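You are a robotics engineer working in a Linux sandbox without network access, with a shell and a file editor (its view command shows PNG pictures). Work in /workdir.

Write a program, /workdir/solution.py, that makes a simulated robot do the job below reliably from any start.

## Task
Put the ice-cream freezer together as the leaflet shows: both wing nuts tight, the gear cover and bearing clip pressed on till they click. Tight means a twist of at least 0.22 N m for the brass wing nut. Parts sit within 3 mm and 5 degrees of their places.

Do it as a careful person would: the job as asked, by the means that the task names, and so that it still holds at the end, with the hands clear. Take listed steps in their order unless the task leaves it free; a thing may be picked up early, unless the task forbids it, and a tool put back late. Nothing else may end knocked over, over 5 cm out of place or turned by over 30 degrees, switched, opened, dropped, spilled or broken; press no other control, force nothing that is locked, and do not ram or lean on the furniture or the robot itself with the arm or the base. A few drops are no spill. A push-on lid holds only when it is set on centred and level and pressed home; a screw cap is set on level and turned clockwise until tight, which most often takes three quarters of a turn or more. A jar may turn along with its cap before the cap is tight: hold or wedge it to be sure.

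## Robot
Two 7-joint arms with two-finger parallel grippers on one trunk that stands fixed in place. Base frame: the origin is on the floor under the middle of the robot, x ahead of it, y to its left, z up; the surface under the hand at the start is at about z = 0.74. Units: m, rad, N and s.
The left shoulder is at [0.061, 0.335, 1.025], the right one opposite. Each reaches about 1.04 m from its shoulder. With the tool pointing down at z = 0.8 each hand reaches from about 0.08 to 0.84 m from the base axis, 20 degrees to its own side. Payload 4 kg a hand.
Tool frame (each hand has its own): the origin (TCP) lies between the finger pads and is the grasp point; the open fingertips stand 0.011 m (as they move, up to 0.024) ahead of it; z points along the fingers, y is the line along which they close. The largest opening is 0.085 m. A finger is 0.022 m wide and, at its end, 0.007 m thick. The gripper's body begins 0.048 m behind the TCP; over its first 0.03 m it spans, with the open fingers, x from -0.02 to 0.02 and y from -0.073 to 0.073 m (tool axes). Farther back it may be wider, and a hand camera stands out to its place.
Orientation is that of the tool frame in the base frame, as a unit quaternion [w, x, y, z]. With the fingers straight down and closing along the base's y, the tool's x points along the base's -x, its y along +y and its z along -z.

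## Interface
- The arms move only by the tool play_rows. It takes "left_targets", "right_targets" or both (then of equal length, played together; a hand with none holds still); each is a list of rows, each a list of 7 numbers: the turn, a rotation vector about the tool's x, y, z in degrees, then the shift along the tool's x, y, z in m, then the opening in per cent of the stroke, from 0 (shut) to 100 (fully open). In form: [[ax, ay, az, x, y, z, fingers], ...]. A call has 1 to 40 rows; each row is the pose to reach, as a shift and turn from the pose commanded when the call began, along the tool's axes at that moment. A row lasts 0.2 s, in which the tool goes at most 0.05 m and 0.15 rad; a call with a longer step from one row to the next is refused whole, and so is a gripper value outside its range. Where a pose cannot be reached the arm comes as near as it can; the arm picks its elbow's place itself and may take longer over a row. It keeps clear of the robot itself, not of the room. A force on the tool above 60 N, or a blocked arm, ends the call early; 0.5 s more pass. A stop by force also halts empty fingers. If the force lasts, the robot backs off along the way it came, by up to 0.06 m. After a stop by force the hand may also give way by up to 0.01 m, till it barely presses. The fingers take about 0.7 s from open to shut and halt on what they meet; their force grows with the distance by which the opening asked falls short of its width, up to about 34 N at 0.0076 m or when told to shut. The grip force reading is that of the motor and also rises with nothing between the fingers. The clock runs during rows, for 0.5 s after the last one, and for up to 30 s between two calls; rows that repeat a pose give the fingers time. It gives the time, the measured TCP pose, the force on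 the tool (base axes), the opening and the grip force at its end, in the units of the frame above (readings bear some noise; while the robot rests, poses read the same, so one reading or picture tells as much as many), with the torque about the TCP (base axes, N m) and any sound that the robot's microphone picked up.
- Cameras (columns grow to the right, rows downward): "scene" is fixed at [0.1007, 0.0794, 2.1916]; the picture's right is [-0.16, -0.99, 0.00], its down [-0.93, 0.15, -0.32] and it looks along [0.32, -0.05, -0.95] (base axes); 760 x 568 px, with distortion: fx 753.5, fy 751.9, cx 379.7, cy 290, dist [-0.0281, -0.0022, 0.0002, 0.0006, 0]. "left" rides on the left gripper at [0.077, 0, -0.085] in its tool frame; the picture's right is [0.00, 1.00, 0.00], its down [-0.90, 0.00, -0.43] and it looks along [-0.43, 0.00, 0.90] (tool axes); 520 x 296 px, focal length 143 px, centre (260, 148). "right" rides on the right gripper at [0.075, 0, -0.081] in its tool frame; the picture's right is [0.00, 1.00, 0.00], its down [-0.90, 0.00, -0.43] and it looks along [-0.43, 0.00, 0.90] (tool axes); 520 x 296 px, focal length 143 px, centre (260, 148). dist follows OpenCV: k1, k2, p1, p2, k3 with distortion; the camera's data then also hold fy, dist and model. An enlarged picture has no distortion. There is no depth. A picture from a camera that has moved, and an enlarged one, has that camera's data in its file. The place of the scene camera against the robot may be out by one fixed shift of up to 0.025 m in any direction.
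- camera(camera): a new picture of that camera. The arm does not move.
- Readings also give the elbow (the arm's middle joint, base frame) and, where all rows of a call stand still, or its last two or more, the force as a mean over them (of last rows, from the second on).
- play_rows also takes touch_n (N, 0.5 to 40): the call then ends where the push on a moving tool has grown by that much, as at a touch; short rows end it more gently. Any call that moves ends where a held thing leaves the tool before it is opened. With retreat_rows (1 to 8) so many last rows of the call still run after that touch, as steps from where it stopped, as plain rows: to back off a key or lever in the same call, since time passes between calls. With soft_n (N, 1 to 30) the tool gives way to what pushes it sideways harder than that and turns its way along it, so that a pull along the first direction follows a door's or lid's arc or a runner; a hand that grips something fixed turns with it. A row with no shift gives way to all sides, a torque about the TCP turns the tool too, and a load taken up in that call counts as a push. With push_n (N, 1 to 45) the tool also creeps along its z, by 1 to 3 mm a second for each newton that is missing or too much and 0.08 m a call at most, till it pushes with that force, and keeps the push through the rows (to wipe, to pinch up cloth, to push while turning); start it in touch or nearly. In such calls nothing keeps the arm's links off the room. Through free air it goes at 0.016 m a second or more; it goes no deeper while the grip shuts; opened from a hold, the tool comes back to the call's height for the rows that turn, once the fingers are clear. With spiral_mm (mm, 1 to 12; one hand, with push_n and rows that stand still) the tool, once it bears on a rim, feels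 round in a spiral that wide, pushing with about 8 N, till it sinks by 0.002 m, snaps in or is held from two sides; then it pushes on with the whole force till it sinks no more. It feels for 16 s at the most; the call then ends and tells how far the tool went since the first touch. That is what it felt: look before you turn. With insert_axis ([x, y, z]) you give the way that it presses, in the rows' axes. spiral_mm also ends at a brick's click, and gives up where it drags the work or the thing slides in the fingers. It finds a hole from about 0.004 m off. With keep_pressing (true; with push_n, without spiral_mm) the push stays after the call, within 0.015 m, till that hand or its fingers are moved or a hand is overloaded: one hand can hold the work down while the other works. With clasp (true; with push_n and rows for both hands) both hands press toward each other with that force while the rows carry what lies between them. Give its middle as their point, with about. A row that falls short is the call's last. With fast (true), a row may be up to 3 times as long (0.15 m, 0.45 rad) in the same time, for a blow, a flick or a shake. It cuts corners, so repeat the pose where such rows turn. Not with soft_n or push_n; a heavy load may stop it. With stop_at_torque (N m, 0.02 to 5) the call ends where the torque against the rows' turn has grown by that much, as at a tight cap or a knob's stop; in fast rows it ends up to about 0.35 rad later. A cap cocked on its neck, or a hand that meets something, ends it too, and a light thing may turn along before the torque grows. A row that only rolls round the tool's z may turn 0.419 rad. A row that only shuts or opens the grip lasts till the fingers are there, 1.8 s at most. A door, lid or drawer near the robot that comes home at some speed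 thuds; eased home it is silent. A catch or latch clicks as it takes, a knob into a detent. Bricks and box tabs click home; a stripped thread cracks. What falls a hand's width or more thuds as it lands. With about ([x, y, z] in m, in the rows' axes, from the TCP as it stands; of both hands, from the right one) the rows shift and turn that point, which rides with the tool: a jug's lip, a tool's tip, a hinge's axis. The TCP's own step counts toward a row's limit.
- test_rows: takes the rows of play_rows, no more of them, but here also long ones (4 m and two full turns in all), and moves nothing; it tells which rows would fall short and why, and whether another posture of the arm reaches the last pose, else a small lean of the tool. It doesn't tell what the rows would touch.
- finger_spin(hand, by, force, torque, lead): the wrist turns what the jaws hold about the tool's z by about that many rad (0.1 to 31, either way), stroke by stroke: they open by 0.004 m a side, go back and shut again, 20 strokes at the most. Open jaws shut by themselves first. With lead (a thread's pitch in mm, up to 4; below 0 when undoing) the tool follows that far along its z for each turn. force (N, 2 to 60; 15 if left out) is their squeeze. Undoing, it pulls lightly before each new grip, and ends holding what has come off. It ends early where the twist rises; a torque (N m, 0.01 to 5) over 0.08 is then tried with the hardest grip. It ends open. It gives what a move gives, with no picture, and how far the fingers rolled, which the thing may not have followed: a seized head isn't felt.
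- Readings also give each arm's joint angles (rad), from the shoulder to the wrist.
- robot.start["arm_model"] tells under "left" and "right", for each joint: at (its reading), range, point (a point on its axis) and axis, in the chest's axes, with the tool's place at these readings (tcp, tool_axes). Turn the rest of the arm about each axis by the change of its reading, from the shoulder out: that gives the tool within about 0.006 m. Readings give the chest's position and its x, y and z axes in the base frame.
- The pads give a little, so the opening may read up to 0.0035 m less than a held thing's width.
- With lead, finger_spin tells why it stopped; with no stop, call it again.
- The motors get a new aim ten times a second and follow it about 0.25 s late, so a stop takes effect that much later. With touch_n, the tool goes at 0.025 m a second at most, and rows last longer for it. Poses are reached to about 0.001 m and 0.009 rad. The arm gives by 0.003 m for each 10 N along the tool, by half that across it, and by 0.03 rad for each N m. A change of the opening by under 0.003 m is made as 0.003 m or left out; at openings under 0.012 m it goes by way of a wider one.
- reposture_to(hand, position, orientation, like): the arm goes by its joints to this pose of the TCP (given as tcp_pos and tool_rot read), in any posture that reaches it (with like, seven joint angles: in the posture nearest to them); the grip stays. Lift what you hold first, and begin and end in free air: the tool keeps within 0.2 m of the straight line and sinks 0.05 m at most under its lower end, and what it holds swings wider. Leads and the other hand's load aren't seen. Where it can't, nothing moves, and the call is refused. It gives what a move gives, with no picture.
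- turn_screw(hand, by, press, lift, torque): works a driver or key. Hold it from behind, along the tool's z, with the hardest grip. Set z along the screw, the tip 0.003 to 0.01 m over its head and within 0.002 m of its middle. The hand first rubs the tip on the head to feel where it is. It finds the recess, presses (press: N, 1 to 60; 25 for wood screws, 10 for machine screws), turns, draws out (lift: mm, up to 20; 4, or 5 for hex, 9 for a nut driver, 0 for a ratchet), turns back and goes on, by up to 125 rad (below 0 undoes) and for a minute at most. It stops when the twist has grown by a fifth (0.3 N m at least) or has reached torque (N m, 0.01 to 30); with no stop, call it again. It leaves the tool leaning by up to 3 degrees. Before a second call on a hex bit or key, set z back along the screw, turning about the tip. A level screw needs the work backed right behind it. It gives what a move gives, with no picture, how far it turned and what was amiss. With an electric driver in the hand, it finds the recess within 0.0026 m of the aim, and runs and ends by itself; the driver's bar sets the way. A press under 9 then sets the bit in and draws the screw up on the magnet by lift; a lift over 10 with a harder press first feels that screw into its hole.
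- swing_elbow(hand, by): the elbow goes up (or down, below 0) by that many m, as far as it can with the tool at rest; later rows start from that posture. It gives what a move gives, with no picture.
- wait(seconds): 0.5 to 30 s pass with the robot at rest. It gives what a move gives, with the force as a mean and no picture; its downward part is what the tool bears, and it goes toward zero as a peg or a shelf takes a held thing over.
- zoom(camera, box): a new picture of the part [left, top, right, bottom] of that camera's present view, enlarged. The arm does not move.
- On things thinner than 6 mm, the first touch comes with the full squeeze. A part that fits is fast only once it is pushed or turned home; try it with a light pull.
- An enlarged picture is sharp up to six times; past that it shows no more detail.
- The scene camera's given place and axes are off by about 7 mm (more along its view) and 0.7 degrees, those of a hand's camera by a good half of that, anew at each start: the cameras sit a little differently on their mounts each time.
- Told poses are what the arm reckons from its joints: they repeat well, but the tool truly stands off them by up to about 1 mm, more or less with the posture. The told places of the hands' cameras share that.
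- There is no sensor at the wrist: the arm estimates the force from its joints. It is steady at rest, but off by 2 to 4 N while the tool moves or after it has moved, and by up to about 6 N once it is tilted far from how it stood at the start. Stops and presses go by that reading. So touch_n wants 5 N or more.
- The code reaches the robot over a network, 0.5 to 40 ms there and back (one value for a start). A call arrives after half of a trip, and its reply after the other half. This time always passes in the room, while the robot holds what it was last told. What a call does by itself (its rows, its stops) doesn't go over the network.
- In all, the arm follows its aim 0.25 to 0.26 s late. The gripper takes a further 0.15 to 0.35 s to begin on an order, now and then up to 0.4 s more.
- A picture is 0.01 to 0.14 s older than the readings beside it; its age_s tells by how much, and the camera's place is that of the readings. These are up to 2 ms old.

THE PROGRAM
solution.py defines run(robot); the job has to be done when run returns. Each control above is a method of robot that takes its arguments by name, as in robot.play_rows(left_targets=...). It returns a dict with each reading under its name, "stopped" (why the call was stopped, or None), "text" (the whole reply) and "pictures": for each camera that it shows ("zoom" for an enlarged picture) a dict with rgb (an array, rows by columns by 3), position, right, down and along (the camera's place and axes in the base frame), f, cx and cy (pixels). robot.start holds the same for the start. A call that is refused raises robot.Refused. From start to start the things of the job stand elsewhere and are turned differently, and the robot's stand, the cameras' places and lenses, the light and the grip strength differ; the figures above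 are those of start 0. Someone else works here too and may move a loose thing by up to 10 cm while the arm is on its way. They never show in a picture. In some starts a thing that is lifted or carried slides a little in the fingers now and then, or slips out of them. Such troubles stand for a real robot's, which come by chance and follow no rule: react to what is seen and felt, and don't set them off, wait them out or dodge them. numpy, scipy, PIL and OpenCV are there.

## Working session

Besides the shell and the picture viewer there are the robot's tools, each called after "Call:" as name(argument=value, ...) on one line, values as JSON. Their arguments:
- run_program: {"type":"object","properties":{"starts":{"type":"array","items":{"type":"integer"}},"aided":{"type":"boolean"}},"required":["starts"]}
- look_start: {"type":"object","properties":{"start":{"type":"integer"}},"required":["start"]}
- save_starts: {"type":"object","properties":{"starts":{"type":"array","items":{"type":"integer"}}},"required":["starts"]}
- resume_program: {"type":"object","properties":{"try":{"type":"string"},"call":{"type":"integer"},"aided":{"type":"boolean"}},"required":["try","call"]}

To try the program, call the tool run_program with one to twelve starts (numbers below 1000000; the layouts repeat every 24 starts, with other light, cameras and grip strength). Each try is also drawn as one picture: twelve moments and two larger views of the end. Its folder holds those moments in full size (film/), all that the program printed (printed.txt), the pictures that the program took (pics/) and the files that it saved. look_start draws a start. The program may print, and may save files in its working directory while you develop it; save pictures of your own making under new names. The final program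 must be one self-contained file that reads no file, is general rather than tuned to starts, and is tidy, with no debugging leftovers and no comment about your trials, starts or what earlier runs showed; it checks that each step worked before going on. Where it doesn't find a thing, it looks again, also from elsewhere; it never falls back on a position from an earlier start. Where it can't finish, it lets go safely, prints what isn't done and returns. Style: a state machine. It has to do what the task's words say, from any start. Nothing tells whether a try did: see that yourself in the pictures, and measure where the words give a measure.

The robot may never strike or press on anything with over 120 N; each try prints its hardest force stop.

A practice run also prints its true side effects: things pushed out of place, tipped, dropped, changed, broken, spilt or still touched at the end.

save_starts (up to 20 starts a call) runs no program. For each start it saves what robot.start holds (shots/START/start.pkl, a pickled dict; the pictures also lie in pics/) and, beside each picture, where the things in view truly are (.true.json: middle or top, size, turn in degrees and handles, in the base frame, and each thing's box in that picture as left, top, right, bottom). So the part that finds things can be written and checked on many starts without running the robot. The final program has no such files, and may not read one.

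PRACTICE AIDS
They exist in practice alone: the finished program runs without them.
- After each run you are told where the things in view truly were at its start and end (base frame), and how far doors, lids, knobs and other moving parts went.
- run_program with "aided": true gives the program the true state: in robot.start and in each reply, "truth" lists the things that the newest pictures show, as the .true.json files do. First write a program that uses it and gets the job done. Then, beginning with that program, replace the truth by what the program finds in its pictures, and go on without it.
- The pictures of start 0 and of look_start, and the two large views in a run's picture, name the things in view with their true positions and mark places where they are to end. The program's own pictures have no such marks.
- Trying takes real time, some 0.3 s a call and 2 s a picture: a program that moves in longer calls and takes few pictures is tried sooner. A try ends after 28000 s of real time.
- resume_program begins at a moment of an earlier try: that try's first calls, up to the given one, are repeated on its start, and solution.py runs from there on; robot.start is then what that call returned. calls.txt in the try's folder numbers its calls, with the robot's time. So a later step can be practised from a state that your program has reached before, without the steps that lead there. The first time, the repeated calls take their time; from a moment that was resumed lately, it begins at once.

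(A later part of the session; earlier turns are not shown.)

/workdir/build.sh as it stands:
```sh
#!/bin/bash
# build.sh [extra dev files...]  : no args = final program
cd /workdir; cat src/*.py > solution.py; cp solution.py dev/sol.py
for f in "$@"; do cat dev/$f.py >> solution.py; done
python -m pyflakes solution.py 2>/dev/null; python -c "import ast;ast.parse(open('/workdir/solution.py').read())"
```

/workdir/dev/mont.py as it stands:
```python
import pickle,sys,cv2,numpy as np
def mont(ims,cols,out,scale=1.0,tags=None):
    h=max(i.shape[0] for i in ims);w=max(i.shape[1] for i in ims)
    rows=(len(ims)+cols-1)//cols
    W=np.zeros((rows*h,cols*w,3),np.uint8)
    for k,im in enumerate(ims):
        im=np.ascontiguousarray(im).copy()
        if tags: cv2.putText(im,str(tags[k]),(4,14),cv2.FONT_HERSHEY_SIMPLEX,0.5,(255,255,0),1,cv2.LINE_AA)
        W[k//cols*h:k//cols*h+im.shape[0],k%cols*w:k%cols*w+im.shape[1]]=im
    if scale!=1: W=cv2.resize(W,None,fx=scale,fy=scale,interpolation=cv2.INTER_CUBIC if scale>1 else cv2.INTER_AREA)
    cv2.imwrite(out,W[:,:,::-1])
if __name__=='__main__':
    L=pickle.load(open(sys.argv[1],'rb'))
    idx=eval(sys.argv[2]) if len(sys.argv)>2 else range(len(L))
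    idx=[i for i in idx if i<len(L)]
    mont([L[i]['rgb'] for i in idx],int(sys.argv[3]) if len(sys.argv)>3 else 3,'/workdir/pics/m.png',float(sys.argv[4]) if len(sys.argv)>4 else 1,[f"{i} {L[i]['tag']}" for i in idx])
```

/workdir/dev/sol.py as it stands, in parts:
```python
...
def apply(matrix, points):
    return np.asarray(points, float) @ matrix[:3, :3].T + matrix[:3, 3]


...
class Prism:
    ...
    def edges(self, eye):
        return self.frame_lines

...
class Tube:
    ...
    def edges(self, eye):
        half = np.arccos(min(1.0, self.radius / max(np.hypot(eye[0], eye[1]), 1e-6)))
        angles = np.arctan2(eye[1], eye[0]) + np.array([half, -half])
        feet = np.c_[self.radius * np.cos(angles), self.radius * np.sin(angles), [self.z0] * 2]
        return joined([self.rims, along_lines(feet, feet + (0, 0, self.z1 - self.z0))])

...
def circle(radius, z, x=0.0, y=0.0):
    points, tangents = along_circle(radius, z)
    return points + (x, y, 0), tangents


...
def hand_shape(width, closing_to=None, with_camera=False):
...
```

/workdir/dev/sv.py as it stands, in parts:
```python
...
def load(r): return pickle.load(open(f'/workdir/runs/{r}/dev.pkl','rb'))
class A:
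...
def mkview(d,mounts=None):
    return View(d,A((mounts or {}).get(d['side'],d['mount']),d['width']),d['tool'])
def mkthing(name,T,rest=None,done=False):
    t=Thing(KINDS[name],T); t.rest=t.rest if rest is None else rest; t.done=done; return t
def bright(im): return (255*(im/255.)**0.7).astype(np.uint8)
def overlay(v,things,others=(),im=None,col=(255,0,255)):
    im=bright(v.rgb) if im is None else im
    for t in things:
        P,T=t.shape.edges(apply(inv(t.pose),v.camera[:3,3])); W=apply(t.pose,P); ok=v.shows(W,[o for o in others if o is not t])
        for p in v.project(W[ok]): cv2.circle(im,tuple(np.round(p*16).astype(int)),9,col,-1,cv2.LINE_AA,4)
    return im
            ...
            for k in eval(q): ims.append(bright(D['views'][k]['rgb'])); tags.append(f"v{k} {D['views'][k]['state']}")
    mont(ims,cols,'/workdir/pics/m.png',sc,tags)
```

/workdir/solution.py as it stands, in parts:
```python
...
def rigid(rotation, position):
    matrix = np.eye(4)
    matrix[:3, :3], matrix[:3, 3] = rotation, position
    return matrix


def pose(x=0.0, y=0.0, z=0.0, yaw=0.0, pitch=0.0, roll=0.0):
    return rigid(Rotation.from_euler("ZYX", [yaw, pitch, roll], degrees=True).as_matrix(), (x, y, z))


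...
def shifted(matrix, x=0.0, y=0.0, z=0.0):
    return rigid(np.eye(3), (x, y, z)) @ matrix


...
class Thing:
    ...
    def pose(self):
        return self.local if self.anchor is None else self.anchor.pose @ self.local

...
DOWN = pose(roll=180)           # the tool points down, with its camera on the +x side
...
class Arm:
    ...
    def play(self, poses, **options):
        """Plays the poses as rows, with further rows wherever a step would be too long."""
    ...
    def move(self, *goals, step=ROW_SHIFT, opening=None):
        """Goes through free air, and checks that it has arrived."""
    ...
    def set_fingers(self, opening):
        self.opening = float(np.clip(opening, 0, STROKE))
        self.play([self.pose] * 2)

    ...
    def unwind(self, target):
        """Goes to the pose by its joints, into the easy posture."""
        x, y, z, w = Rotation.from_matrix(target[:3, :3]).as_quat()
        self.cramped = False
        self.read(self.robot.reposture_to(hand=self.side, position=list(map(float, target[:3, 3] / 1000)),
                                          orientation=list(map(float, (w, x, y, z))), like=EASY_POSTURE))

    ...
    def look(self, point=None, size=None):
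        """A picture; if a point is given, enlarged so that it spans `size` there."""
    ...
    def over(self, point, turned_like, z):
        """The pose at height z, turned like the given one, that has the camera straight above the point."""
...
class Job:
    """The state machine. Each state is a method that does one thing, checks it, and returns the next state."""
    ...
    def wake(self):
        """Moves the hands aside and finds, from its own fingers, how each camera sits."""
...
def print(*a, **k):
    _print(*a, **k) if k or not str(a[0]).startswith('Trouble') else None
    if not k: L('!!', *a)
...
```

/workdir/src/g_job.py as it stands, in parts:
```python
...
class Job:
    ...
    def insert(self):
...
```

```bash
cd /workdir && python3 dev/lg.py 014_start49 755 770 . 200; python3 dev/lg.py 014_start49 962 973 . 200; echo; python3 dev/lg.py 014_start51 668 681 . 200; echo; python3 dev/lg.py 014_start48 676 688 . 200
```

```text
755 r 1r  (556.6 -80.0 935.1 43.3 0.1 0) e(0.1 1.3 -0.3) F(-0 -1 -0) Tz-0.06 w28.1 J92,-21,1231  
756 r 1r  (556.3 -80.6 934.9 40.2 0.1 0) e(-0.3 -0.6 -0.2) F(-0 1 -1) Tz0.06 w28.1 J91,-24,1233  
757 r 1r  (556.3 -81.0 934.7 37.2 0.3 0) e(0 -0.4 -0.2) F(0 1 -0) Tz-0.13 w28.1 J91,-27,1235  
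758 r 1r  (556.4 -80.9 934.8 34.6 0.3 0) e(0.1 0.1 0.1) F(-0 1 0) Tz0.10 w28.8 J91,-30,1233  
759 r 1r  (556.2 -80.7 935.0 32.0 0.1 0) e(-0.2 0.2 0.2) F(-0 2 2) Tz0.34 w22.8 J91,-32,1235  
760 r 2r  (556.2 -80.7 935.0 31.5 0.1 0) e(0 0 0) F(-0 2 1) Tz-0.11 w56.0 J91,-33,1236  
761 FIT#163 wing nut [167] share 0.83 d(0 -0.8 -0.9 0 0 -9.6) (555.7 -80.1 898.3 -108.1) TRUE (557 -80 899) yaw -108 tilt 0
761 == check wing nut
762 r 4r  (556.0 -80.2 976.4 31.5 0.1 -0.1) e(-0.2 0.5 0.4) F(1 -0 1) Tz-0.01 w60.0 J95,-30,1252  
764 r 4r  (499.2 -114.2 985.2 31.3 0.1 -0.1) e(0.3 -0.4 -0.8) F(1 1 1) Tz0.10 w60.0 J92,-37,1280  
765 FIT#164 wing nut [168, 169] share 0.55 d(-1.2 -1.0 -1.1 2.0 2.1 0.3) (565.0 -71.4 898.2 -107.8 2.1 2.0) TRUE (557 -80 899) yaw -108 tilt 0
765 == choose crown gear
765 PLAN right  crown gear cost 0.5 (440.9 8.5 774.4 86.9) -> (590.1 21.4 933.4 1.3) cpu 0.2
765 == approach crown gear
766 r 20r  (437.9 10.8 807.9 87.3 -0.3 -1.0) e(-3.0 2.3 3.5) F(-6 1 9) Tz0.10 w26.4 J81,-7,1158  
766 !! Trouble: the right arm could not reach its goal
766 == recover crown gear
767 r 2r  (438.0 10.8 807.9 87.3 -0.3 -1.2) e(0.1 0 0) F(-6 1 9) Tz0.08 w26.4 J81,-7,1158  
768 r 13r  (444.3 9.4 972.7 87.1 -0.1 0.1) e(6.3 -1.4 -3.3) F(-2 -1 1) Tz0.03 w26.0 J97,2,1239  
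769 r reposture_to {position: [0.4, -0.45, 1.08], orientation: [0, 1.0, 0, 0], like: [-0.33, 0.15, 0, 1.55, 0, 1.4, 0.33]} (400.2 -450.0 1080.3 0.1 0 -0.2)  F(0 1 1) Tz0.02 w26.0 J80,19,1442  
769 == survey crown gear
770 l 4r  (392.6 510.9 1100.1 0) e(-0.1 0.4 0.1) F(-2 0 -0) Tz0.10 w85.3 J89,53,1416  
962 r 8r  (634.1 28.9 1100.8 0 -19.9 0) e(-0.8 -1.0 0.8) F(0 1 -0) Tz-0.06 w85.3 J83,-36,1339  
964 r 7r  (482.7 -29.8 1099.8 0 -0.2 0) e(0.7 0.3 -0.2) F(-2 2 -0) Tz-0.01 w85.3 J93,-35,1393  
966 r 8r  (482.1 -210.6 1099.6 0 0.2 0) e(0.1 -0.5 -0.4) F(1 1 -0) Tz-0.02 w85.3 J87,-15,1426  
967 FIT#197 tub [247, 254, 253] share 0.75 d(0.6 1.2 0 0 0 0.8) (589.4 12.6 740.0 -103.3) TRUE (589 12 740) yaw -104 tilt 0
967 LOCATE True
967 FIT#198 drying stand [243, 244] share 0.69 d(0 0 0 0) (721.2 362.9 740.0 106.3) 
967 LOCATE True
967 FIT#199 crank [255, 249, 254] share 0.68 d(0 0 0 0) (429.8 -256.2 749.8 92.2 2.0 -5.8) TRUE (430 -255 750) yaw 161 tilt 95
967 LOCATE True
967 FIT#200 gear cover [252, 245, 246] share 0.53 d(0 0 0 0) (761.6 -3.7 740.0 0) TRUE (761 -3 740) yaw -51 tilt 0
967 LOCATE True
967 FIT#201 crown gear [247, 254, 248] share 0.71 d(0 0 0 0 0 -5.6) (440.7 8.7 740.0 -24.6) TRUE (440 9 740) yaw 60 tilt 0
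967 LOCATE True
967 FIT#202 bearing clip [251, 252, 245] share 0.63 d(0 0 0 0) (845.9 -146.3 740.0 66.3) TRUE (846 -146 740) yaw -115 tilt 0
967 == choose crown gear
967 PLAN right  crown gear cost 0.5 (440.7 8.7 774.4 86.0) -> (590.4 10.6 933.4 1.7) cpu 0.2
967 == approach crown gear
968 r 27r  (440.4 9.3 804.5 85.9 0.2 0) e(-0.3 0.6 0.1) F(-2 1 1) Tz0.02 w26.0 J47,32,1328  
969 FIT#203 crown gear [256] share 0.83 d(-0.4 -0.6 0 0 0 -12.3) (440.1 8.3 740.0 -31.2) TRUE (440 9 740) yaw 60 tilt 0
970 r 4r  (439.4 10.5 800.7 74.3 -0.4 -0.8) e(-0.7 2.2 2.3) F(-2 4 3) Tz0.08 w26.0 J44,22,1331  
971 FIT#204 crown gear [257] share 0.83 d(-0.1 -0.3 0 0 0 1.7) (439.9 8.1 740.0 -29.6) TRUE (440 9 740) yaw 60 tilt 0
971 == grasp crown gear
972 r 4r t (439.4 8.7 799.9 74.4 -0.3 -1.1) e(-0.5 0.6 17.5) F(-3 -0 0) Tz-0.25 w26.0 J44,22,1331 TOUCH
972 !! Trouble: the fingers met something on their way down to the crown gear
972 == give_up crown gear
973 l 2r  (400.9 450.5 1080.4 -0.5 -0.3 0.1) e(0 -0.2 0) F(-2 -1 0) Tz0.09 w85.3 J82,37,1433  

668 l 1r  (640.1 194.8 934.9 43.9 0 0.1) e(0.5 0.5 -0.2) F(-0 -3 -0) Tz0.60 w28.9 J100,-22,1198  
669 l 2r  (639.6 193.9 935.0 42.9 0 0.1) e(-0.5 -0.9 0.1) F(-0 -0 2) Tz0.02 w55.9 J100,-21,1198  
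670 FIT#168 wing nut [173] share 0.84 d(-1.4 0.7 0.2 0 0 -8.3) (639.3 192.6 899.0 90.9) TRUE (640 193 899) yaw 91 tilt 0
670 == check wing nut
671 l 4r  (640.0 194.2 976.3 42.9 0 0.1) e(0.4 0.3 0.3) F(-1 -0 2) Tz0.04 w60.1 J103,-23,1221  
673 l 5r  (569.4 137.7 986.0 42.9) e(-0.7 0.3 0) F(-4) Tz0.06 w60.1 J101,-24,1243  
674 FIT#169 wing nut [174, 175] share 0.43 d(-2.3 -2.3 -0.6 1.7 -0.5 10.2) (633.5 195.4 898.7 101.1 -0.7 1.7) TRUE (640 193 899) yaw 91 tilt 0
674 == choose crown gear
674 PLAN left  crown gear cost 0 (467.9 68.7 774.4 -47.2) -> (624.8 97.6 933.4 -34.8) cpu 0
674 == approach crown gear
675 l 28r  (467.6 68.6 804.5 -47.3 0.2 -0.1) e(-0.3 -0.1 0.1) F(-1 1 2) Tz0.13 w26.0 J69,64,1233  
676 FIT#170 crown gear [176] share 0.82 d(-0.2 0.4 0 0 0 -6.7) (467.9 69.2 740.0 -23.9) TRUE (468 68 740) yaw -22 tilt 0
677 l 3r  (466.8 70.8 800.0 -53.1 -0.5 0.5) e(-1.1 1.6 1.6) F(-7 3 4) Tz0.47 w26.5 J66,70,1239  
678 FIT#171 crown gear [177] share 0.81 d(-0.1 0.1 0 0 0 1.4) (467.8 69.3 740.0 -22.4) TRUE (468 68 740) yaw -22 tilt 0
678 == grasp crown gear
679 l 4r t (467.2 69.8 799.4 -53.2 -0.5 0.6) e(-0.6 0.5 17.0) F(-4 1 4) Tz0.16 w26.0 J66,70,1239 TOUCH
679 !! Trouble: the fingers met something on their way down to the crown gear
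679 == recover crown gear
680 l 2r  (466.7 69.5 799.6 -53.4 -0.3 0.4) e(-0.5 -0.3 0.2) F(-6 2 2) Tz0.29 w26.0 J66,70,1239  
681 l 14r  (469.7 70.0 975.4 -53.7 0.1 0.1) e(3.0 0.5 -0.6) F(-4 1 -0) Tz0.04 w26.0 J85,60,1316  
681 == survey crown gear

676 l 4r  (589.1 47.1 965.7 -21.8 -4.1 0.9) e(0.4 -0.1 -3.2) F(2 0 -1) Tz0.07 w32.0 J83,20,1292  
676 == check crank
677 l 3r  (589.0 46.5 976.1 -21.8 -4.1 0.9) e(-0.1 -0.6 0.1) F(2 -0 -2) Tz0.03 w60.0 J85,19,1295  
679 l 5r  (498.3 90.8 986.2 -21.8 -4.1 0.8) e(0.4 0.8 0.2) F(0 -1 -0) Tz0.12 w60.0 J76,24,1353  
680 FIT#173 crank [173, 174] share 0.68 d(0.6 -0.7 0.6 -1.0 0.6 0) (587.0 48.7 919.3 159.4 0 89.0) TRUE (529 85 750) yaw 69 tilt 0
680 == choose gear cover
680 PLAN right  gear cover cost 2.2 (658.9 -134.7 780.4 30.0 -10.0 0) -> (647.8 22.9 968.4 23.8 -10.0 0) cpu 0.6
680 == approach gear cover
681 l 15r  (400.8 450.1 1080.7 -0.3 -0.1 -0.1) e(0.8 0.1 0.7) F(-0 0 -3) Tz-0.07 w60.0 J84,42,1425  
682 r 23r  (659.2 -134.9 809.7 30.0 -9.9 0.3) e(0.3 -0.2 -0.7) F(1 -0 -1) Tz-0.08 w33.6 J73,-29,1152  
683 FIT#174 gear cover [175] share 0.61 d(-1.1 -0.2 0 0) (659.6 -133.8 740.0 0) TRUE (660 -134 740) yaw -77 tilt 0
684 r 2r  (658.1 -136.3 807.1 29.8 -10.3 0.3) e(0.4 -1.4 2.7) F(2 -2 3) Tz-0.15 w34.0 J72,-29,1152  
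685 FIT#175 gear cover [176] share 0.61 d(0 0.1 0 0) (659.6 -133.7 740.0 0) TRUE (660 -134 740) yaw -77 tilt 0
685 == grasp gear cover
686 r 4r t (657.9 -136.7 807.1 30.0 -10.1 0) e(0.2 -1.9 18.7) F(-0 -2 -1) Tz-0.09 w33.6 J72,-29,1153 TOUCH
686 !! Trouble: the fingers met something on their way down to the gear cover
686 == recover gear cover
687 r 2r  (657.9 -136.8 807.3 30.3 -9.9 -0.2) e(0 -0.1 0.2) F(2 -3 -0) Tz-0.08 w33.6 J73,-29,1154  
688 r 13r  (657.0 -133.9 976.1 30.1 -9.8 -0.5) e(-0.9 2.9 0.1) F(-0 1 -2) Tz-0.38 w34.0 J88,-21,1235  
688 == survey gear cover
```

```bash
cd /workdir && cat dev/xlib.py | head -75; cat dev/mk.sh; ls runs/014_start48 runs/014_start48/film | head -30
```

```text
import numpy as np, pickle, json
from scipy.spatial.transform import Rotation as Rot
def q2R(q): return Rot.from_quat([q[1],q[2],q[3],q[0]]).as_matrix()
def Rz(a): return Rot.from_rotvec([0,0,a]).as_matrix()
def down(camdir):
    c,s=np.cos(camdir),np.sin(camdir)
    x=np.array([c,s,0.]); z=np.array([0,0,-1.]); return np.column_stack([x,np.cross(z,x),z])
CAMP=np.array([0.076,0,-0.083])
class X:
    def __init__(s,robot):
        s.r=robot; s.last=robot.start; s.grip={}; s.n=0; s.log=[]
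        s.truth=robot.start.get('truth')
        for h in('left','right'): s.grip[h]=100 if s.last[h+'_grip_width']>0.08 else 0
    def pose(s,h): return np.array(s.last[h+'_tcp_pos']),q2R(s.last[h+'_tool_rot'])
    def T(s,name): return [t for t in s.truth if name in t['name']]
    def upd(s,r):
        if 'left_tcp_pos' in r: s.last=r
        if r.get('truth'): s.truth=r['truth']
        return r
    def rows(s,h,p,R=None,step=0.045,astep=0.13,grip=None,spin=None):
        p0,R0=s.pose(h)
        if R is None: R=R0
        d=R0.T@(np.array(p)-p0); w=Rot.from_matrix(R0.T@R).as_rotvec()
        n=max(1,int(np.ceil(max(np.linalg.norm(d)/step,np.linalg.norm(w)/astep))))
        g=s.grip[h] if grip is None else grip
        return [list(map(float,list(np.degrees(w)*(i+1)/n)+list(d*(i+1)/n)+[g])) for i in range(n)]
    def move(s,h,p,R=None,step=0.045,astep=0.13,grip=None,hold=1,**kw):
        if grip is not None: s.grip[h]=grip
        rows=s.rows(h,p,R,step,astep)
        if len(rows)+hold>40:
            s.upd(s.r.play_rows(**{h+'_targets':rows[:30]},**kw))
            if s.last['stopped']: return s.last
            return s.move(h,p,R,step,astep,None,hold,**kw)
        r=s.upd(s.r.play_rows(**{h+'_targets':rows+[rows[-1]]*hold},**kw))
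        return r
    def fine(s,h,p,R=None,tol=0.0003,**kw):
        if R is None: R=s.pose(h)[1]
        r=s.move(h,p,R,**kw)
        for i in range(3):
            if r['stopped'] or np.linalg.norm(s.pose(h)[0]-p)<tol: break
            r=s.move(h,p,R,**kw)
        return r
    def setgrip(s,h,g):
        s.grip[h]=g
        return s.upd(s.r.play_rows(**{h+'_targets':[[0,0,0,0,0,0,g]]*2}))
    def shot(s,h,tag,pt=None,size=None,zoom=None):
        if pt is None:
            r=s.upd(s.r.camera(camera=h)); P=r['pictures'][h]
        else:
            p0,R0=s.pose(h)
            c=R0.T@(np.array(pt)-p0)-CAMP
            al=c@[-0.43,0,0.9028]; u=260+143*c[1]/al; v=148+143*(c@[-0.9028,0,-0.43])/al
            hh=max(296/12,143*size/2/al) if zoom is None else 148/zoom
            hh=min(hh,148); hw=hh*520/296
            u=min(max(u,hw),520-hw); v=min(max(v,hh),296-hh)
            r=s.upd(s.r.zoom(camera=h,box=[int(round(u-hw)),int(round(v-hh)),int(round(u+hw)),int(round(v+hh))])); P=r['pictures']['zoom']
        P=dict(P); P.update(tag=tag,hand=h,tcp=s.last[h+'_tcp_pos'],q=s.last[h+'_tool_rot'],width=s.last[h+'_grip_width'],truth=s.truth,joints=s.last[h+'_joint angles'])
        s.log.append(P); return P
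    def save(s,name='shots.pkl'): pickle.dump(s.log,open(name,'wb'))
    def view(s,h,pt,az,el,dist,tilt=None):
        """camera at azimuth az, elevation el, distance dist from pt; the tool leans by tilt toward the point"""
        az=np.radians(az); el=np.radians(el)
        cam=np.array(pt)+dist*np.array([np.cos(az)*np.cos(el),np.sin(az)*np.cos(el),np.sin(el)])
        if tilt is None: tilt=max(0,np.degrees(np.pi/2-el)-15)
        R=down(az)@Rot.from_rotvec([0,-np.radians(tilt),0]).as_matrix()
        return cam-R@CAMP,R
    def show(s,h,tag=''):
        r=s.last
        print(tag,'t',r['time'],r[h+'_tcp_pos'],r[h+'_tool_rot'],'F',r[h+'_ft_force'],'T',r[h+'_ft_torque'],'w',r[h+'_grip_width'],r[h+'_gripper_force'],'stop',r['stopped'],{k:v for k,v in r.items() if not(k.startswith('left') or k.startswith('right') or k.startswith('chest') or k in('text','time','truth','pictures','stopped','arm_model'))})
#!/bin/bash
cat /workdir/dev/xlib.py - > /workdir/solution.py
runs/014_start48:
calls.txt
dev.pkl
film
film.png
log.txt
pics
printed.txt
solution.py

runs/014_start48/film:
00_0s.png
01_36s.png
02_104s.png
03_178s.png
04_288s.png
05_407s.png
06_562s.png
07_773s.png
08_1009s.png
09_1246s.png
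10_1458s.png
11_1642s.png
```

```bash
cd /workdir && cat > dev/handlook.py <<'EOF'

def run(robot):
    job = Job(robot); job.wake(); l, r = job.arms; out = []
    def tool(roll):
        z = np.array([0, -1., 0]); x = np.array([np.sin(np.radians(roll)), 0, np.cos(np.radians(roll))])
        return rigid(np.c_[x, np.cross(z, x), z], (560, 0, 900))
    l.unwind(tool(0))
    r.move(shifted(r.pose, z=80), r.over(np.array([560, 80., 900]), pose(yaw=90) @ DOWN, 1120))
    for roll, ws in ((0, (85, 45, 20, 0)), (90, (30,)), (180, (85, 30))):
        try: l.play([tool(a) for a in np.linspace(max(roll - 90, 0), roll, 15)])
        except Exception as e: print(e)
        for w in ws:
            l.set_fingers(w); v = r.look(np.array([560, 85., 900]), 250)
            out.append(dict(rgb=v.rgb, f=v.focal, c=v.centre, cam=v.camera, hand=l.pose, w=l.width))
    import pickle; pickle.dump(out, open('hand.pkl', 'wb'))
EOF
./build.sh handlook && tail -3 solution.py
```

```text
            l.set_fingers(w); v = r.look(np.array([560, 85., 900]), 250)
            out.append(dict(rgb=v.rgb, f=v.focal, c=v.centre, cam=v.camera, hand=l.pose, w=l.width))
    import pickle; pickle.dump(out, open('hand.pkl', 'wb'))
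```

Call:
run_program(starts=[48])

```text
start 48: the program ran to its end; ended at 51 s after 25 calls; force stops 0; side effects: none; picture: runs/015_start48/film.png
truly, at the start (base frame, m): wooden freezer tub middle [0.67, 0.03, 0.827], turned 1.0 degrees; cream cylinder middle [0.762, 0.218, 0.802], turned 106.0 degrees; dasher middle [0.544, 0.213, 0.82], turned -73.0 degrees; white scraper middle [0.656, 0.346, 0.804], turned -103.0 degrees; white scraper middle [0.672, 0.412, 0.804], turned 77.0 degrees; cylinder lid middle [0.492, 0.398, 0.749], turned -170.0 degrees; blue gear frame middle [0.661, -0.281, 0.76], turned -92.0 degrees; black spacer middle [0.513, -0.013, 0.753], turned 69.0 degrees; black spacer middle [0.797, 0.32, 0.753], turned -106.0 degrees; brass crown gear middle [0.445, 0.057, 0.751], turned -50.0 degrees; freezer crank middle [0.5, -0.183, 0.751], turned 131.0 degrees; brass wing nut middle [0.709, -0.488, 0.751], turned -36.0 degrees; brass wing nut middle [0.474, -0.428, 0.751], turned 68.0 degrees; blue gear cover middle [0.66, -0.134, 0.754], turned -77.0 degrees; black bearing clip middle [0.538, -0.358, 0.75], turned 62.0 degrees; drying stand middle [0.664, 0.379, 0.792], turned -103.0 degrees
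truly, at the end (base frame, m): wooden freezer tub middle [0.717, 0.024, 0.827], turned 13.0 degrees; cream cylinder middle [0.762, 0.218, 0.802], turned 106.0 degrees; dasher middle [0.535, 0.103, 0.765], turned 4.0 degrees; white scraper middle [0.656, 0.346, 0.804], turned -103.0 degrees; white scraper middle [0.672, 0.412, 0.804], turned 77.0 degrees; cylinder lid middle [0.492, 0.398, 0.749], turned -170.0 degrees; blue gear frame middle [0.661, -0.281, 0.76], turned -92.0 degrees; black spacer middle [0.513, -0.013, 0.753], turned 69.0 degrees; black spacer middle [0.797, 0.32, 0.753], turned -106.0 degrees; brass crown gear middle [0.445, 0.057, 0.751], turned -50.0 degrees; freezer crank middle [0.5, -0.183, 0.751], turned 131.0 degrees; brass wing nut middle [0.709, -0.488, 0.751], turned -36.0 degrees; brass wing nut middle [0.474, -0.428, 0.751], turned 68.0 degrees; blue gear cover middle [0.66, -0.134, 0.754], turned -77.0 degrees; black bearing clip middle [0.538, -0.358, 0.75], turned 62.0 degrees; leaflet middle [0.955, -0.025, 0.873], turned -90.0 degrees
```

```bash
cd /workdir && cat > dev/handview.py <<'EOF'
import sys,pickle; sys.path.insert(0,'/workdir/dev')
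from sv import *
D=pickle.load(open('/workdir/runs/015_start48/hand.pkl','rb')); ims=[];tags=[]
for d in D:
    im=cv2.resize(bright(d['rgb']),None,fx=2,fy=2,interpolation=cv2.INTER_CUBIC)
    def pr(P):
        c=apply(inv(d['cam'])@d['hand'],P); return (c[:,:2]/c[:,2:]*d['f']+d['c'])*2+.5
    H=hand_shape(round(d['w']),None,True)
    for s in H.solids:
        P=apply(s.at,s.edges(apply(inv(d['hand']@s.at),d['cam'][:3,3]))[0])
        for p in pr(P): cv2.circle(im,tuple(np.round(p).astype(int)),1,(255,0,255),-1)
    ims.append(im); tags.append(f"w{d['w']:.0f}"); print(np.round(d['hand'][:3],2).tolist())
mont([ims[i] for i in eval(sys.argv[1])],2,'/workdir/pics/m.png',0.8,[tags[i] for i in eval(sys.argv[1])])
EOF
python3 dev/handview.py "[0,2,4,5,6,3]"
```

```text
[[0.0, -1.0, -0.0, 560.6], [0.0, 0.0, -1.0, 0.1], [1.0, 0.0, 0.0, 900.6]]
[[0.0, -1.0, -0.0, 561.1], [0.0, 0.0, -1.0, 0.7], [1.0, 0.0, 0.0, 900.6]]
[[0.0, -1.0, -0.0, 561.1], [0.0, 0.0, -1.0, 0.7], [1.0, 0.0, 0.0, 900.6]]
[[0.0, -1.0, -0.0, 561.1], [0.0, 0.0, -1.0, 0.7], [1.0, 0.0, 0.0, 900.6]]
[[1.0, -0.0, 0.0, 560.5], [0.0, -0.0, -1.0, -0.2], [0.0, 1.0, 0.0, 899.5]]
[[0.0, 1.0, 0.0, 559.4], [0.0, 0.0, -1.0, 0.3], [-1.0, 0.0, 0.0, 900.6]]
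[[-0.0, 1.0, 0.0, 559.4], [0.0, 0.0, -1.0, 0.4], [-1.0, -0.0, -0.0, 900.6]]
```

View /workdir/pics/m.png

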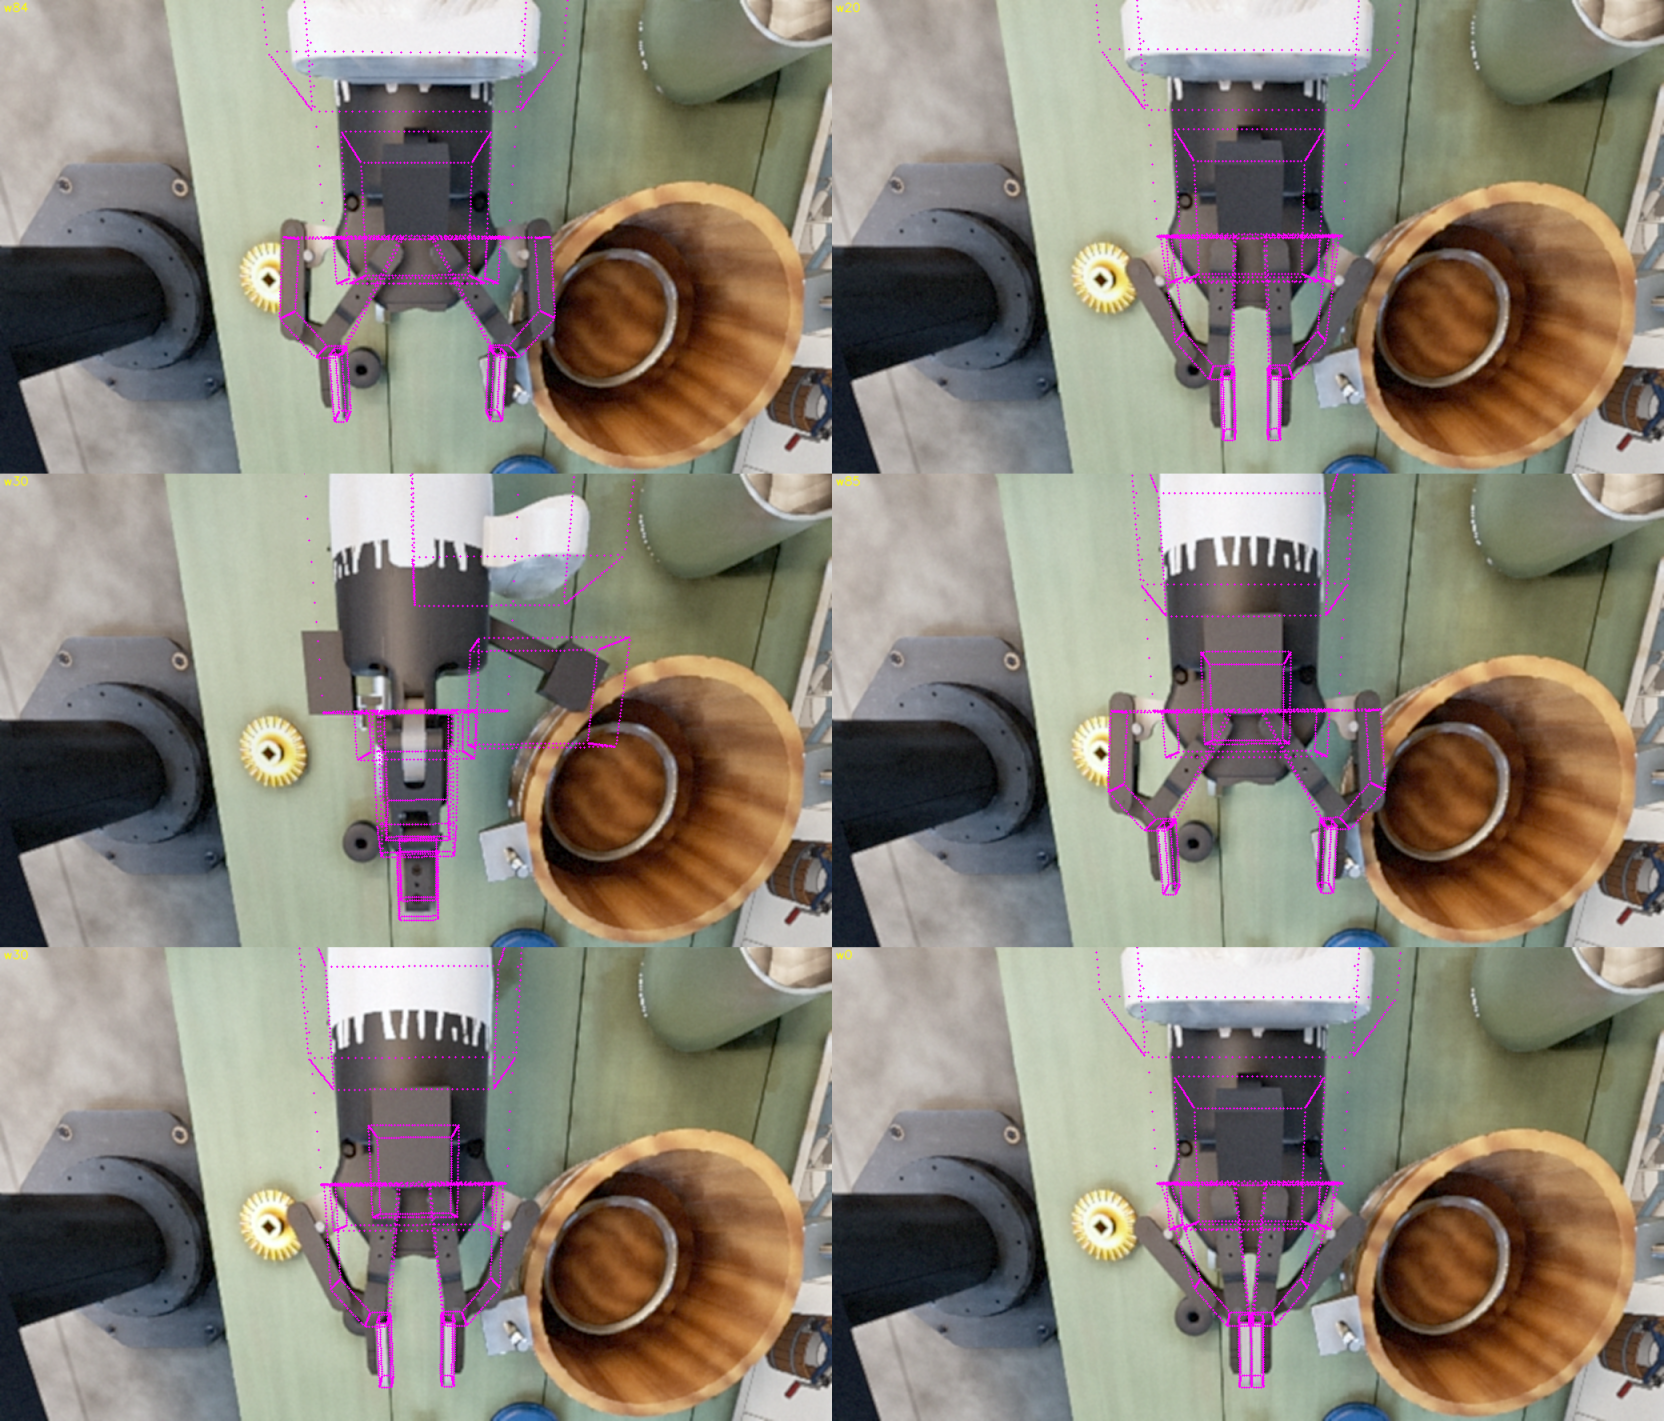

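```bash
cd /workdir && cat >> dev/handview.py <<'EOF'
def bp(i,panel,px,axis,val):
    d=D[i]; u=(np.array(px)-(832*(panel%2),473.6*(panel//2)))/1.6-0.5
    T=inv(d['hand'])@d['cam']; ray=T[:3,:3]@np.r_[(u-d['c'])/d['f'],1]; s=(val-T[axis,3])/ray[axis]; return np.round(T[:3,3]+s*ray,1)
print('w20',[bp(2,1,p,0,6).tolist() for p in [(1128,265),(1375,265),(1140,255),(1180,345),(1320,345),(1208,378),(1210,428)]])
print('w0',[bp(3,5,p,0,6).tolist() for p in [(1135,1220),(1368,1218),(1195,1298),(1308,1298),(1230,1325)]])
print('w30',[bp(6,4,p,0,-6).tolist() for p in [(287,1210),(540,1208),(332,1295),(495,1295)]])
print('w84',[bp(0,0,p,0,6).tolist() for p in [(280,225),(553,228),(279,328),(556,328),(292,218)]])
print('side',[bp(4,2,p,1,y).tolist() for p,y in [((302,632),15),((309,713),15),((607,663),12),((585,712),12),((537,692),12),((589,515),50),((540,598),50),((335,600),0),((490,600),0),((348,672),0),((376,720),20),((455,720),20),((388,850),13),((445,850),13)]])
print('white',[bp(0,0,p,0,70).tolist() for p in [(288,40),(543,40),(415,80)]], 'cam',[bp(0,0,p,0,88).tolist() for p in [(383,200),(450,200)]], 'block',[bp(5,3,p,0,-52).tolist() for p in [(1205,615),(1283,615),(1205,712)]])
EOF
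python3 dev/handview.py "[0,2,4,5,6,3]" | tail -6
```

```text
w20 [[6.0, 64.1, -71.6], [6.0, -65.8, -71.2], [6.0, 57.4, -76.4], [6.0, 39.5, -30.6], [6.0, -38.7, -30.2], [6.0, 24.7, -12.1], [6.0, 24.7, 17.6]]
w0 [[6.0, 60.9, -67.8], [6.0, -62.3, -68.5], [6.0, 31.3, -27.4], [6.0, -32.0, -27.1], [6.0, 12.1, -12.2]]
w30 [[-6.0, -66.7, -73.3], [-6.0, 66.0, -73.3], [-6.0, -46.7, -29.6], [-6.0, 44.5, -28.9]]
w84 [[6.0, 69.9, -90.9], [6.0, -69.8, -89.3], [6.0, 76.3, -40.4], [6.0, -76.4, -39.9], [6.0, 63.5, -94.1]]
side [[-53.3, 15.0, -119.5], [-53.5, 15.0, -84.9], [94.5, 12.0, -105.7], [86.2, 12.0, -84.0], [61.0, 12.0, -93.3], [69.1, 50.0, -152.8], [52.1, 50.0, -126.0], [-38.6, 0.0, -134.7], [37.2, -0.0, -134.1], [-34.4, 0.0, -103.9], [-19.7, 20.0, -81.4], [19.6, 20.0, -81.0], [-16.7, 13.0, -15.3], [15.3, 13.0, -14.9]]
white [[70.0, 45.6, -147.4], [70.0, -45.7, -147.5], [70.0, 0.3, -135.9]] cam [[88.0, 12.4, -95.9], [88.0, -12.3, -95.9]] block [[-52.0, -16.0, -119.6], [-52.0, 16.0, -119.5], [-52.0, -17.7, -83.8]]
```

```bash
cd /workdir && cat > dev/handview2.py <<'EOF'
import sys,pickle; sys.path.insert(0,'/workdir/dev')
from sv import *
D=pickle.load(open('/workdir/runs/015_start48/hand.pkl','rb')); ims=[]
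for i,ax in ((1,0),(3,0),(4,1)):
    d=D[i]; S=6.0; a=np.arange(-50,50,1/S); z=np.arange(-60,32,1/S); A,Z=np.meshgrid(a,z)
    P=np.stack([0*A+8,A,Z] if ax==0 else [A,0*A+25,Z],-1).reshape(-1,3)
    c=apply(inv(d['cam'])@d['hand'],P); px=(c[:,:2]/c[:,2:]*d['f']+d['c']).reshape(*A.shape,2).astype(np.float32)
    im=cv2.remap((255*(d['rgb']/255.)**0.5).astype(np.uint8),px,None,cv2.INTER_CUBIC)
    for k in range(-50,51,10):
        for m in range(-60,31,10): cv2.circle(im,(int((k+50)*S),int((m+60)*S)),2,(255,0,255) if k and m else (0,255,255),-1)
    ims.append(im)
mont(ims,3,'/workdir/pics/m.png',0.9,['w45','w0','side w30'])
EOF
python3 dev/handview2.py
```

```text
(no output)
```

View /workdir/pics/m.png

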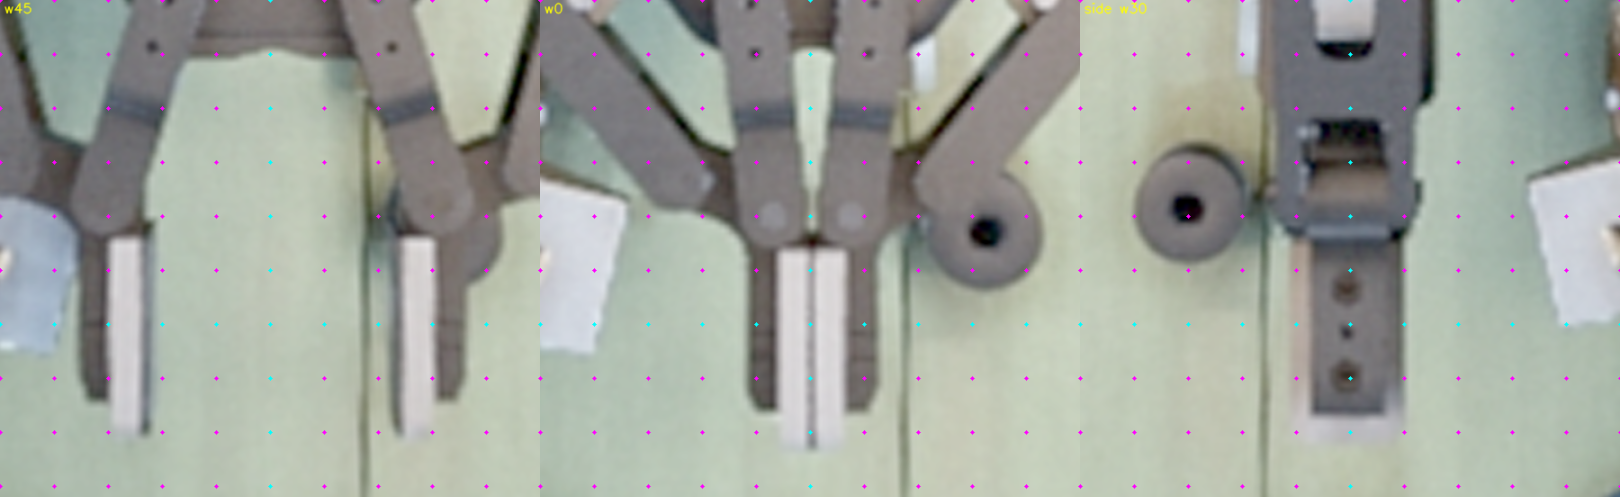

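```bash
cd /workdir && python3 dev/lg.py 014_start57 712 750 . 190; python3 - <<'EOF'
import pickle
S=pickle.load(open('/workdir/runs/004_start0/shots.pkl','rb'))
print([(i,s['tag']) for i,s in enumerate(S) if 'cover' in s['tag'] or 'clip' in s['tag']])
EOF
```

```text
712 l 30r  (801.9 -10.0 809.6 -30.2 -24.8 0.1) e(-1.1 -0.2 -1.7) F(0 -1 1) Tz0.15 w34.0 J56,28,1157  
713 FIT#181 gear cover [189] share 0.55 d(-0.3 1.2 0 0 0 -6.3) (807.1 -11.1 740.0 -6.3) TRUE (808 -11 740) yaw -175 tilt 0
714 l 3r  (803.2 -7.9 804.9 -36.4 -25.4 0.1) e(0.2 0.2 -0.4) F(-2 0 2) Tz-0.12 w34.0 J56,36,1158  
715 FIT#182 gear cover [190] share 0.55 d(0 0 0 0) (807.1 -11.1 740.0 -6.3) TRUE (808 -11 740) yaw -175 tilt 0
715 == grasp gear cover
716 l 4r t (802.8 -8.4 789.3 -36.6 -24.9 0.2) e(-0.2 -0.3 0) F(-2 0 3) Tz0.08 w34.0 J55,36,1149  
717 l 3r t (803.2 -8.1 781.2 -35.8 -24.7 -0.3) e(0.2 0 -0.1) F(-1 0 2) Tz0.10 w34.0 J55,35,1144  
718 l 2r  (803.1 -8.0 781.2 -35.8 -24.7 -0.3) e(-0.1 0.1 0) F(-1 0 1) Tz0.01 w18.0 J55,35,1144  
719 FIT#183 gear cover [191] share 0.49 d(-0.1 -0.1 0 0 0 6.7) (807.0 -11.2 740.0 0.3) TRUE (808 -11 740) yaw -175 tilt 0
719 == lift gear cover
720 l 6r  (803.0 -7.9 806.7 -35.8 -24.7 -0.3) e(-0.1 0.1 0.5) F(-2 0 -2) Tz-0.09 w18.0 J57,34,1157  
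720 == aim gear cover
721 l 16r  (581.9 -38.6 992.1 -41.0 -24.7 -0.2) e(-0.7 0.6 -0.1) F(-2 -1 -1) Tz-0.01 w18.0 J55,38,1357  
722 FIT#184 tub [192] share 0.78 d(0.5 -0.3 0 0 0 -0.3) (612.2 -62.3 740.0 -109.6) TRUE (612 -62 740) yaw -109 tilt 0
723 FIT#185 gear frame [193] share 0.75 d(0.4 -0.1 0 0 0 -0.1) (611.2 -62.4 891.0 -109.9) TRUE (612 -62 891) yaw -109 tilt 0
723 == insert gear cover
724 l 3r  (608.1 -59.3 992.4 -41.0 -24.7 -0.2) e(0.5 -0.4 -0.8) F(-3 -1 1) Tz-0.06 w18.0 J59,36,1335  
725 FIT#186 gear cover [194] share 0.58 d(0 0 -0.1 0.1 0.1 0) (611.7 -62.8 951.1 -4.8 0.1 0.1) TRUE (612 -62 951) yaw -180 tilt 0
725 FIT#187 gear cover [194] share 0.68 d(0.2 0.2 -2.9 0.7 -0.9 -0.1) (612.0 -62.7 948.3 -5.0 -0.9 0.7) TRUE (612 -62 951) yaw -180 tilt 0
725 SLIDE gear cover (0.3 0.1 -2.9 0.7 -0.9 -0.1) true (0 1 -0) tilt 0 cpu 0.9
726 l 2r  (608.6 -58.1 990.9 -40.5 -24.4 -1.5) e(0.5 0.5 0.8) F(-3 0 -1) Tz0.07 w18.0 J59,36,1335  
727 l 1r t (607.6 -58.7 986.7 -40.5 -24.4 -1.5) e(-0.5 -0.1 -0.4) F(-4 -1 0) Tz0.09 w18.0 J59,36,1334  
728 l 2r t (608.5 -58.3 981.9 -40.5 -24.4 -1.5) e(0.4 0.3 -0.2) F(-2 -2 2) Tz0.05 w18.0 J58,37,1333  
729 l 6r t (607.8 -58.6 974.6 -40.5 -24.4 -1.5) e(-0.3 0 0.5) F(-2 -2 2) Tz0.00 w18.0 J57,37,1332  
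730 l 5r t (608.3 -58.7 968.9 -40.6 -24.5 -1.3) e(0.2 -0.1 0.8) F(-2 0 3) Tz0.06 w18.0 J56,38,1331  
730 SUNK gear cover True -3.2 off (0.2 -0.1)
730 == press gear cover
731 l 12r {push_n: 20} (608.2 -58.5 968.2 -40.6 -25.2 -1.4) e(-0.1 0.2 -0.7) F(-7 3 20) Tz0.02 w18.0 J55,39,1332  
732 l 2r  (608.0 -58.9 967.7 -40.2 -24.1 -1.0) e(-0.2 -0.4 -13.2) F(-3 -2 3) Tz0.01 w33.7 J56,37,1330  
733 l 4r  (608.4 -58.6 996.5 -40.2 -24.0 -1.2) e(0.4 0.3 -1.2) F(-3 -1 -0) Tz0.01 w33.7 J60,34,1337  
734 l 2r  (603.5 -55.7 989.0 -40.2 -24.0 -1.2) e(-0.7 0.1 0.4) F(-3 1 1) Tz0.06 w0 J58,35,1339  
735 l 13r t (603.8 -55.7 981.1 -40.2 -24.4 -1.2) e(-0.4 0.1 10.5) F(-3 0 2) Tz0.01 w0 J57,36,1338 TOUCH
737 l 12r {push_n: 28} (603.7 -55.4 979.5 -40.3 -25.1 -1.3) e(-0.2 0.5 -1.6) F(-12 6 28) Tz-0.12 w0 J55,37,1341  {heard: snap}
738 l 2r  (605.6 -56.8 984.9 -40.3 -23.0 -1.4) e(1.4 -1.0 -21.5) F(-1 -1 1) Tz-0.02 w0 J59,34,1336  
739 l 10r t (603.9 -56.5 980.2 -40.0 -23.7 -1.0) e(-0.3 -0.7 9.6) F(-1 -0 2) Tz-0.13 w0 J57,34,1338 TOUCH
741 l 12r {push_n: 36} (604.5 -56.0 979.8 -39.8 -25.2 -1.3) e(-0.2 0.2 -0.4) F(-13 7 37) Tz0.04 w0 J54,36,1342  
742 l 2r  (604.7 -57.0 984.1 -40.5 -22.8 -1.3) e(0.5 -1.2 -28.3) F(-3 -1 0) Tz-0.01 w0 J59,33,1338  
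743 l 2r  (604.6 -55.8 988.5 -40.1 -24.0 -1.0) e(0.4 0 -0.1) F(-2 -1 1) Tz-0.11 w0 J57,34,1342  
744 l 12r t (604.6 -55.9 979.9 -40.1 -24.0 -1.0) e(0.4 -0.1 9.3) F(-3 -0 2) Tz-0.10 w0 J56,34,1340 TOUCH
746 l 12r {push_n: 44} (604.5 -55.2 979.6 -40.5 -25.8 -1.6) e(-0.2 0.3 -0.3) F(-16 8 45) Tz-0.07 w0 J53,36,1346  
747 l 3r  (606.2 -56.6 994.8 -40.5 -24.1 -1.2) e(1.7 -1.4 -34.0) F(-2 -1 1) Tz0.24 w0 J58,33,1345  
748 l 2r  (603.9 -55.2 999.1 -40.3 -25.6 -1.7) e(-0.6 0 -0.5) F(-2 -1 2) Tz-0.15 w0 J56,34,1352  
748 !! Trouble: the gear cover does not click home
748 == recover gear cover
749 l 2r  (603.9 -55.1 999.2 -40.3 -26.0 -1.8) e(0 0.1 0.1) F(-3 -2 1) Tz0.17 w34.0 J55,35,1353  
749 == survey gear cover
750 l 21r  (434.7 447.4 1102.2 -0.1 -0.1 0.5) e(-0.7 -0.9 2.2) F(-2 0 2) Tz-0.08 w84.8 J88,37,1423  
[(27, 'cover_180_90'), (28, 'cover_180_30'), (29, 'clip_180_90'), (30, 'clip_152_30'), (31, 'clip_200_45')]
```

```bash
cd /workdir && python3 - <<'EOF'
import sys; sys.path.insert(0,'/workdir/dev')
from sv import *
S=pickle.load(open('/workdir/runs/004_start0/shots.pkl','rb')); D=load('014_start57')
ims=[bright(S[i]['rgb']) for i in (27,28)]
for i in (182,186):
    F=D['fits'][i]; k=F['views'][0]; ims.append(bright(D['views'][k]['rgb'])); ims.append(overlay(mkview(D['views'][k],F['mounts']),[mkthing(F['kind'],F['after'],F['rest'])]))
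mont(ims,2,'/workdir/pics/m.png',1.4,list('abcdef'))
EOF
```

```text
(no output)
```

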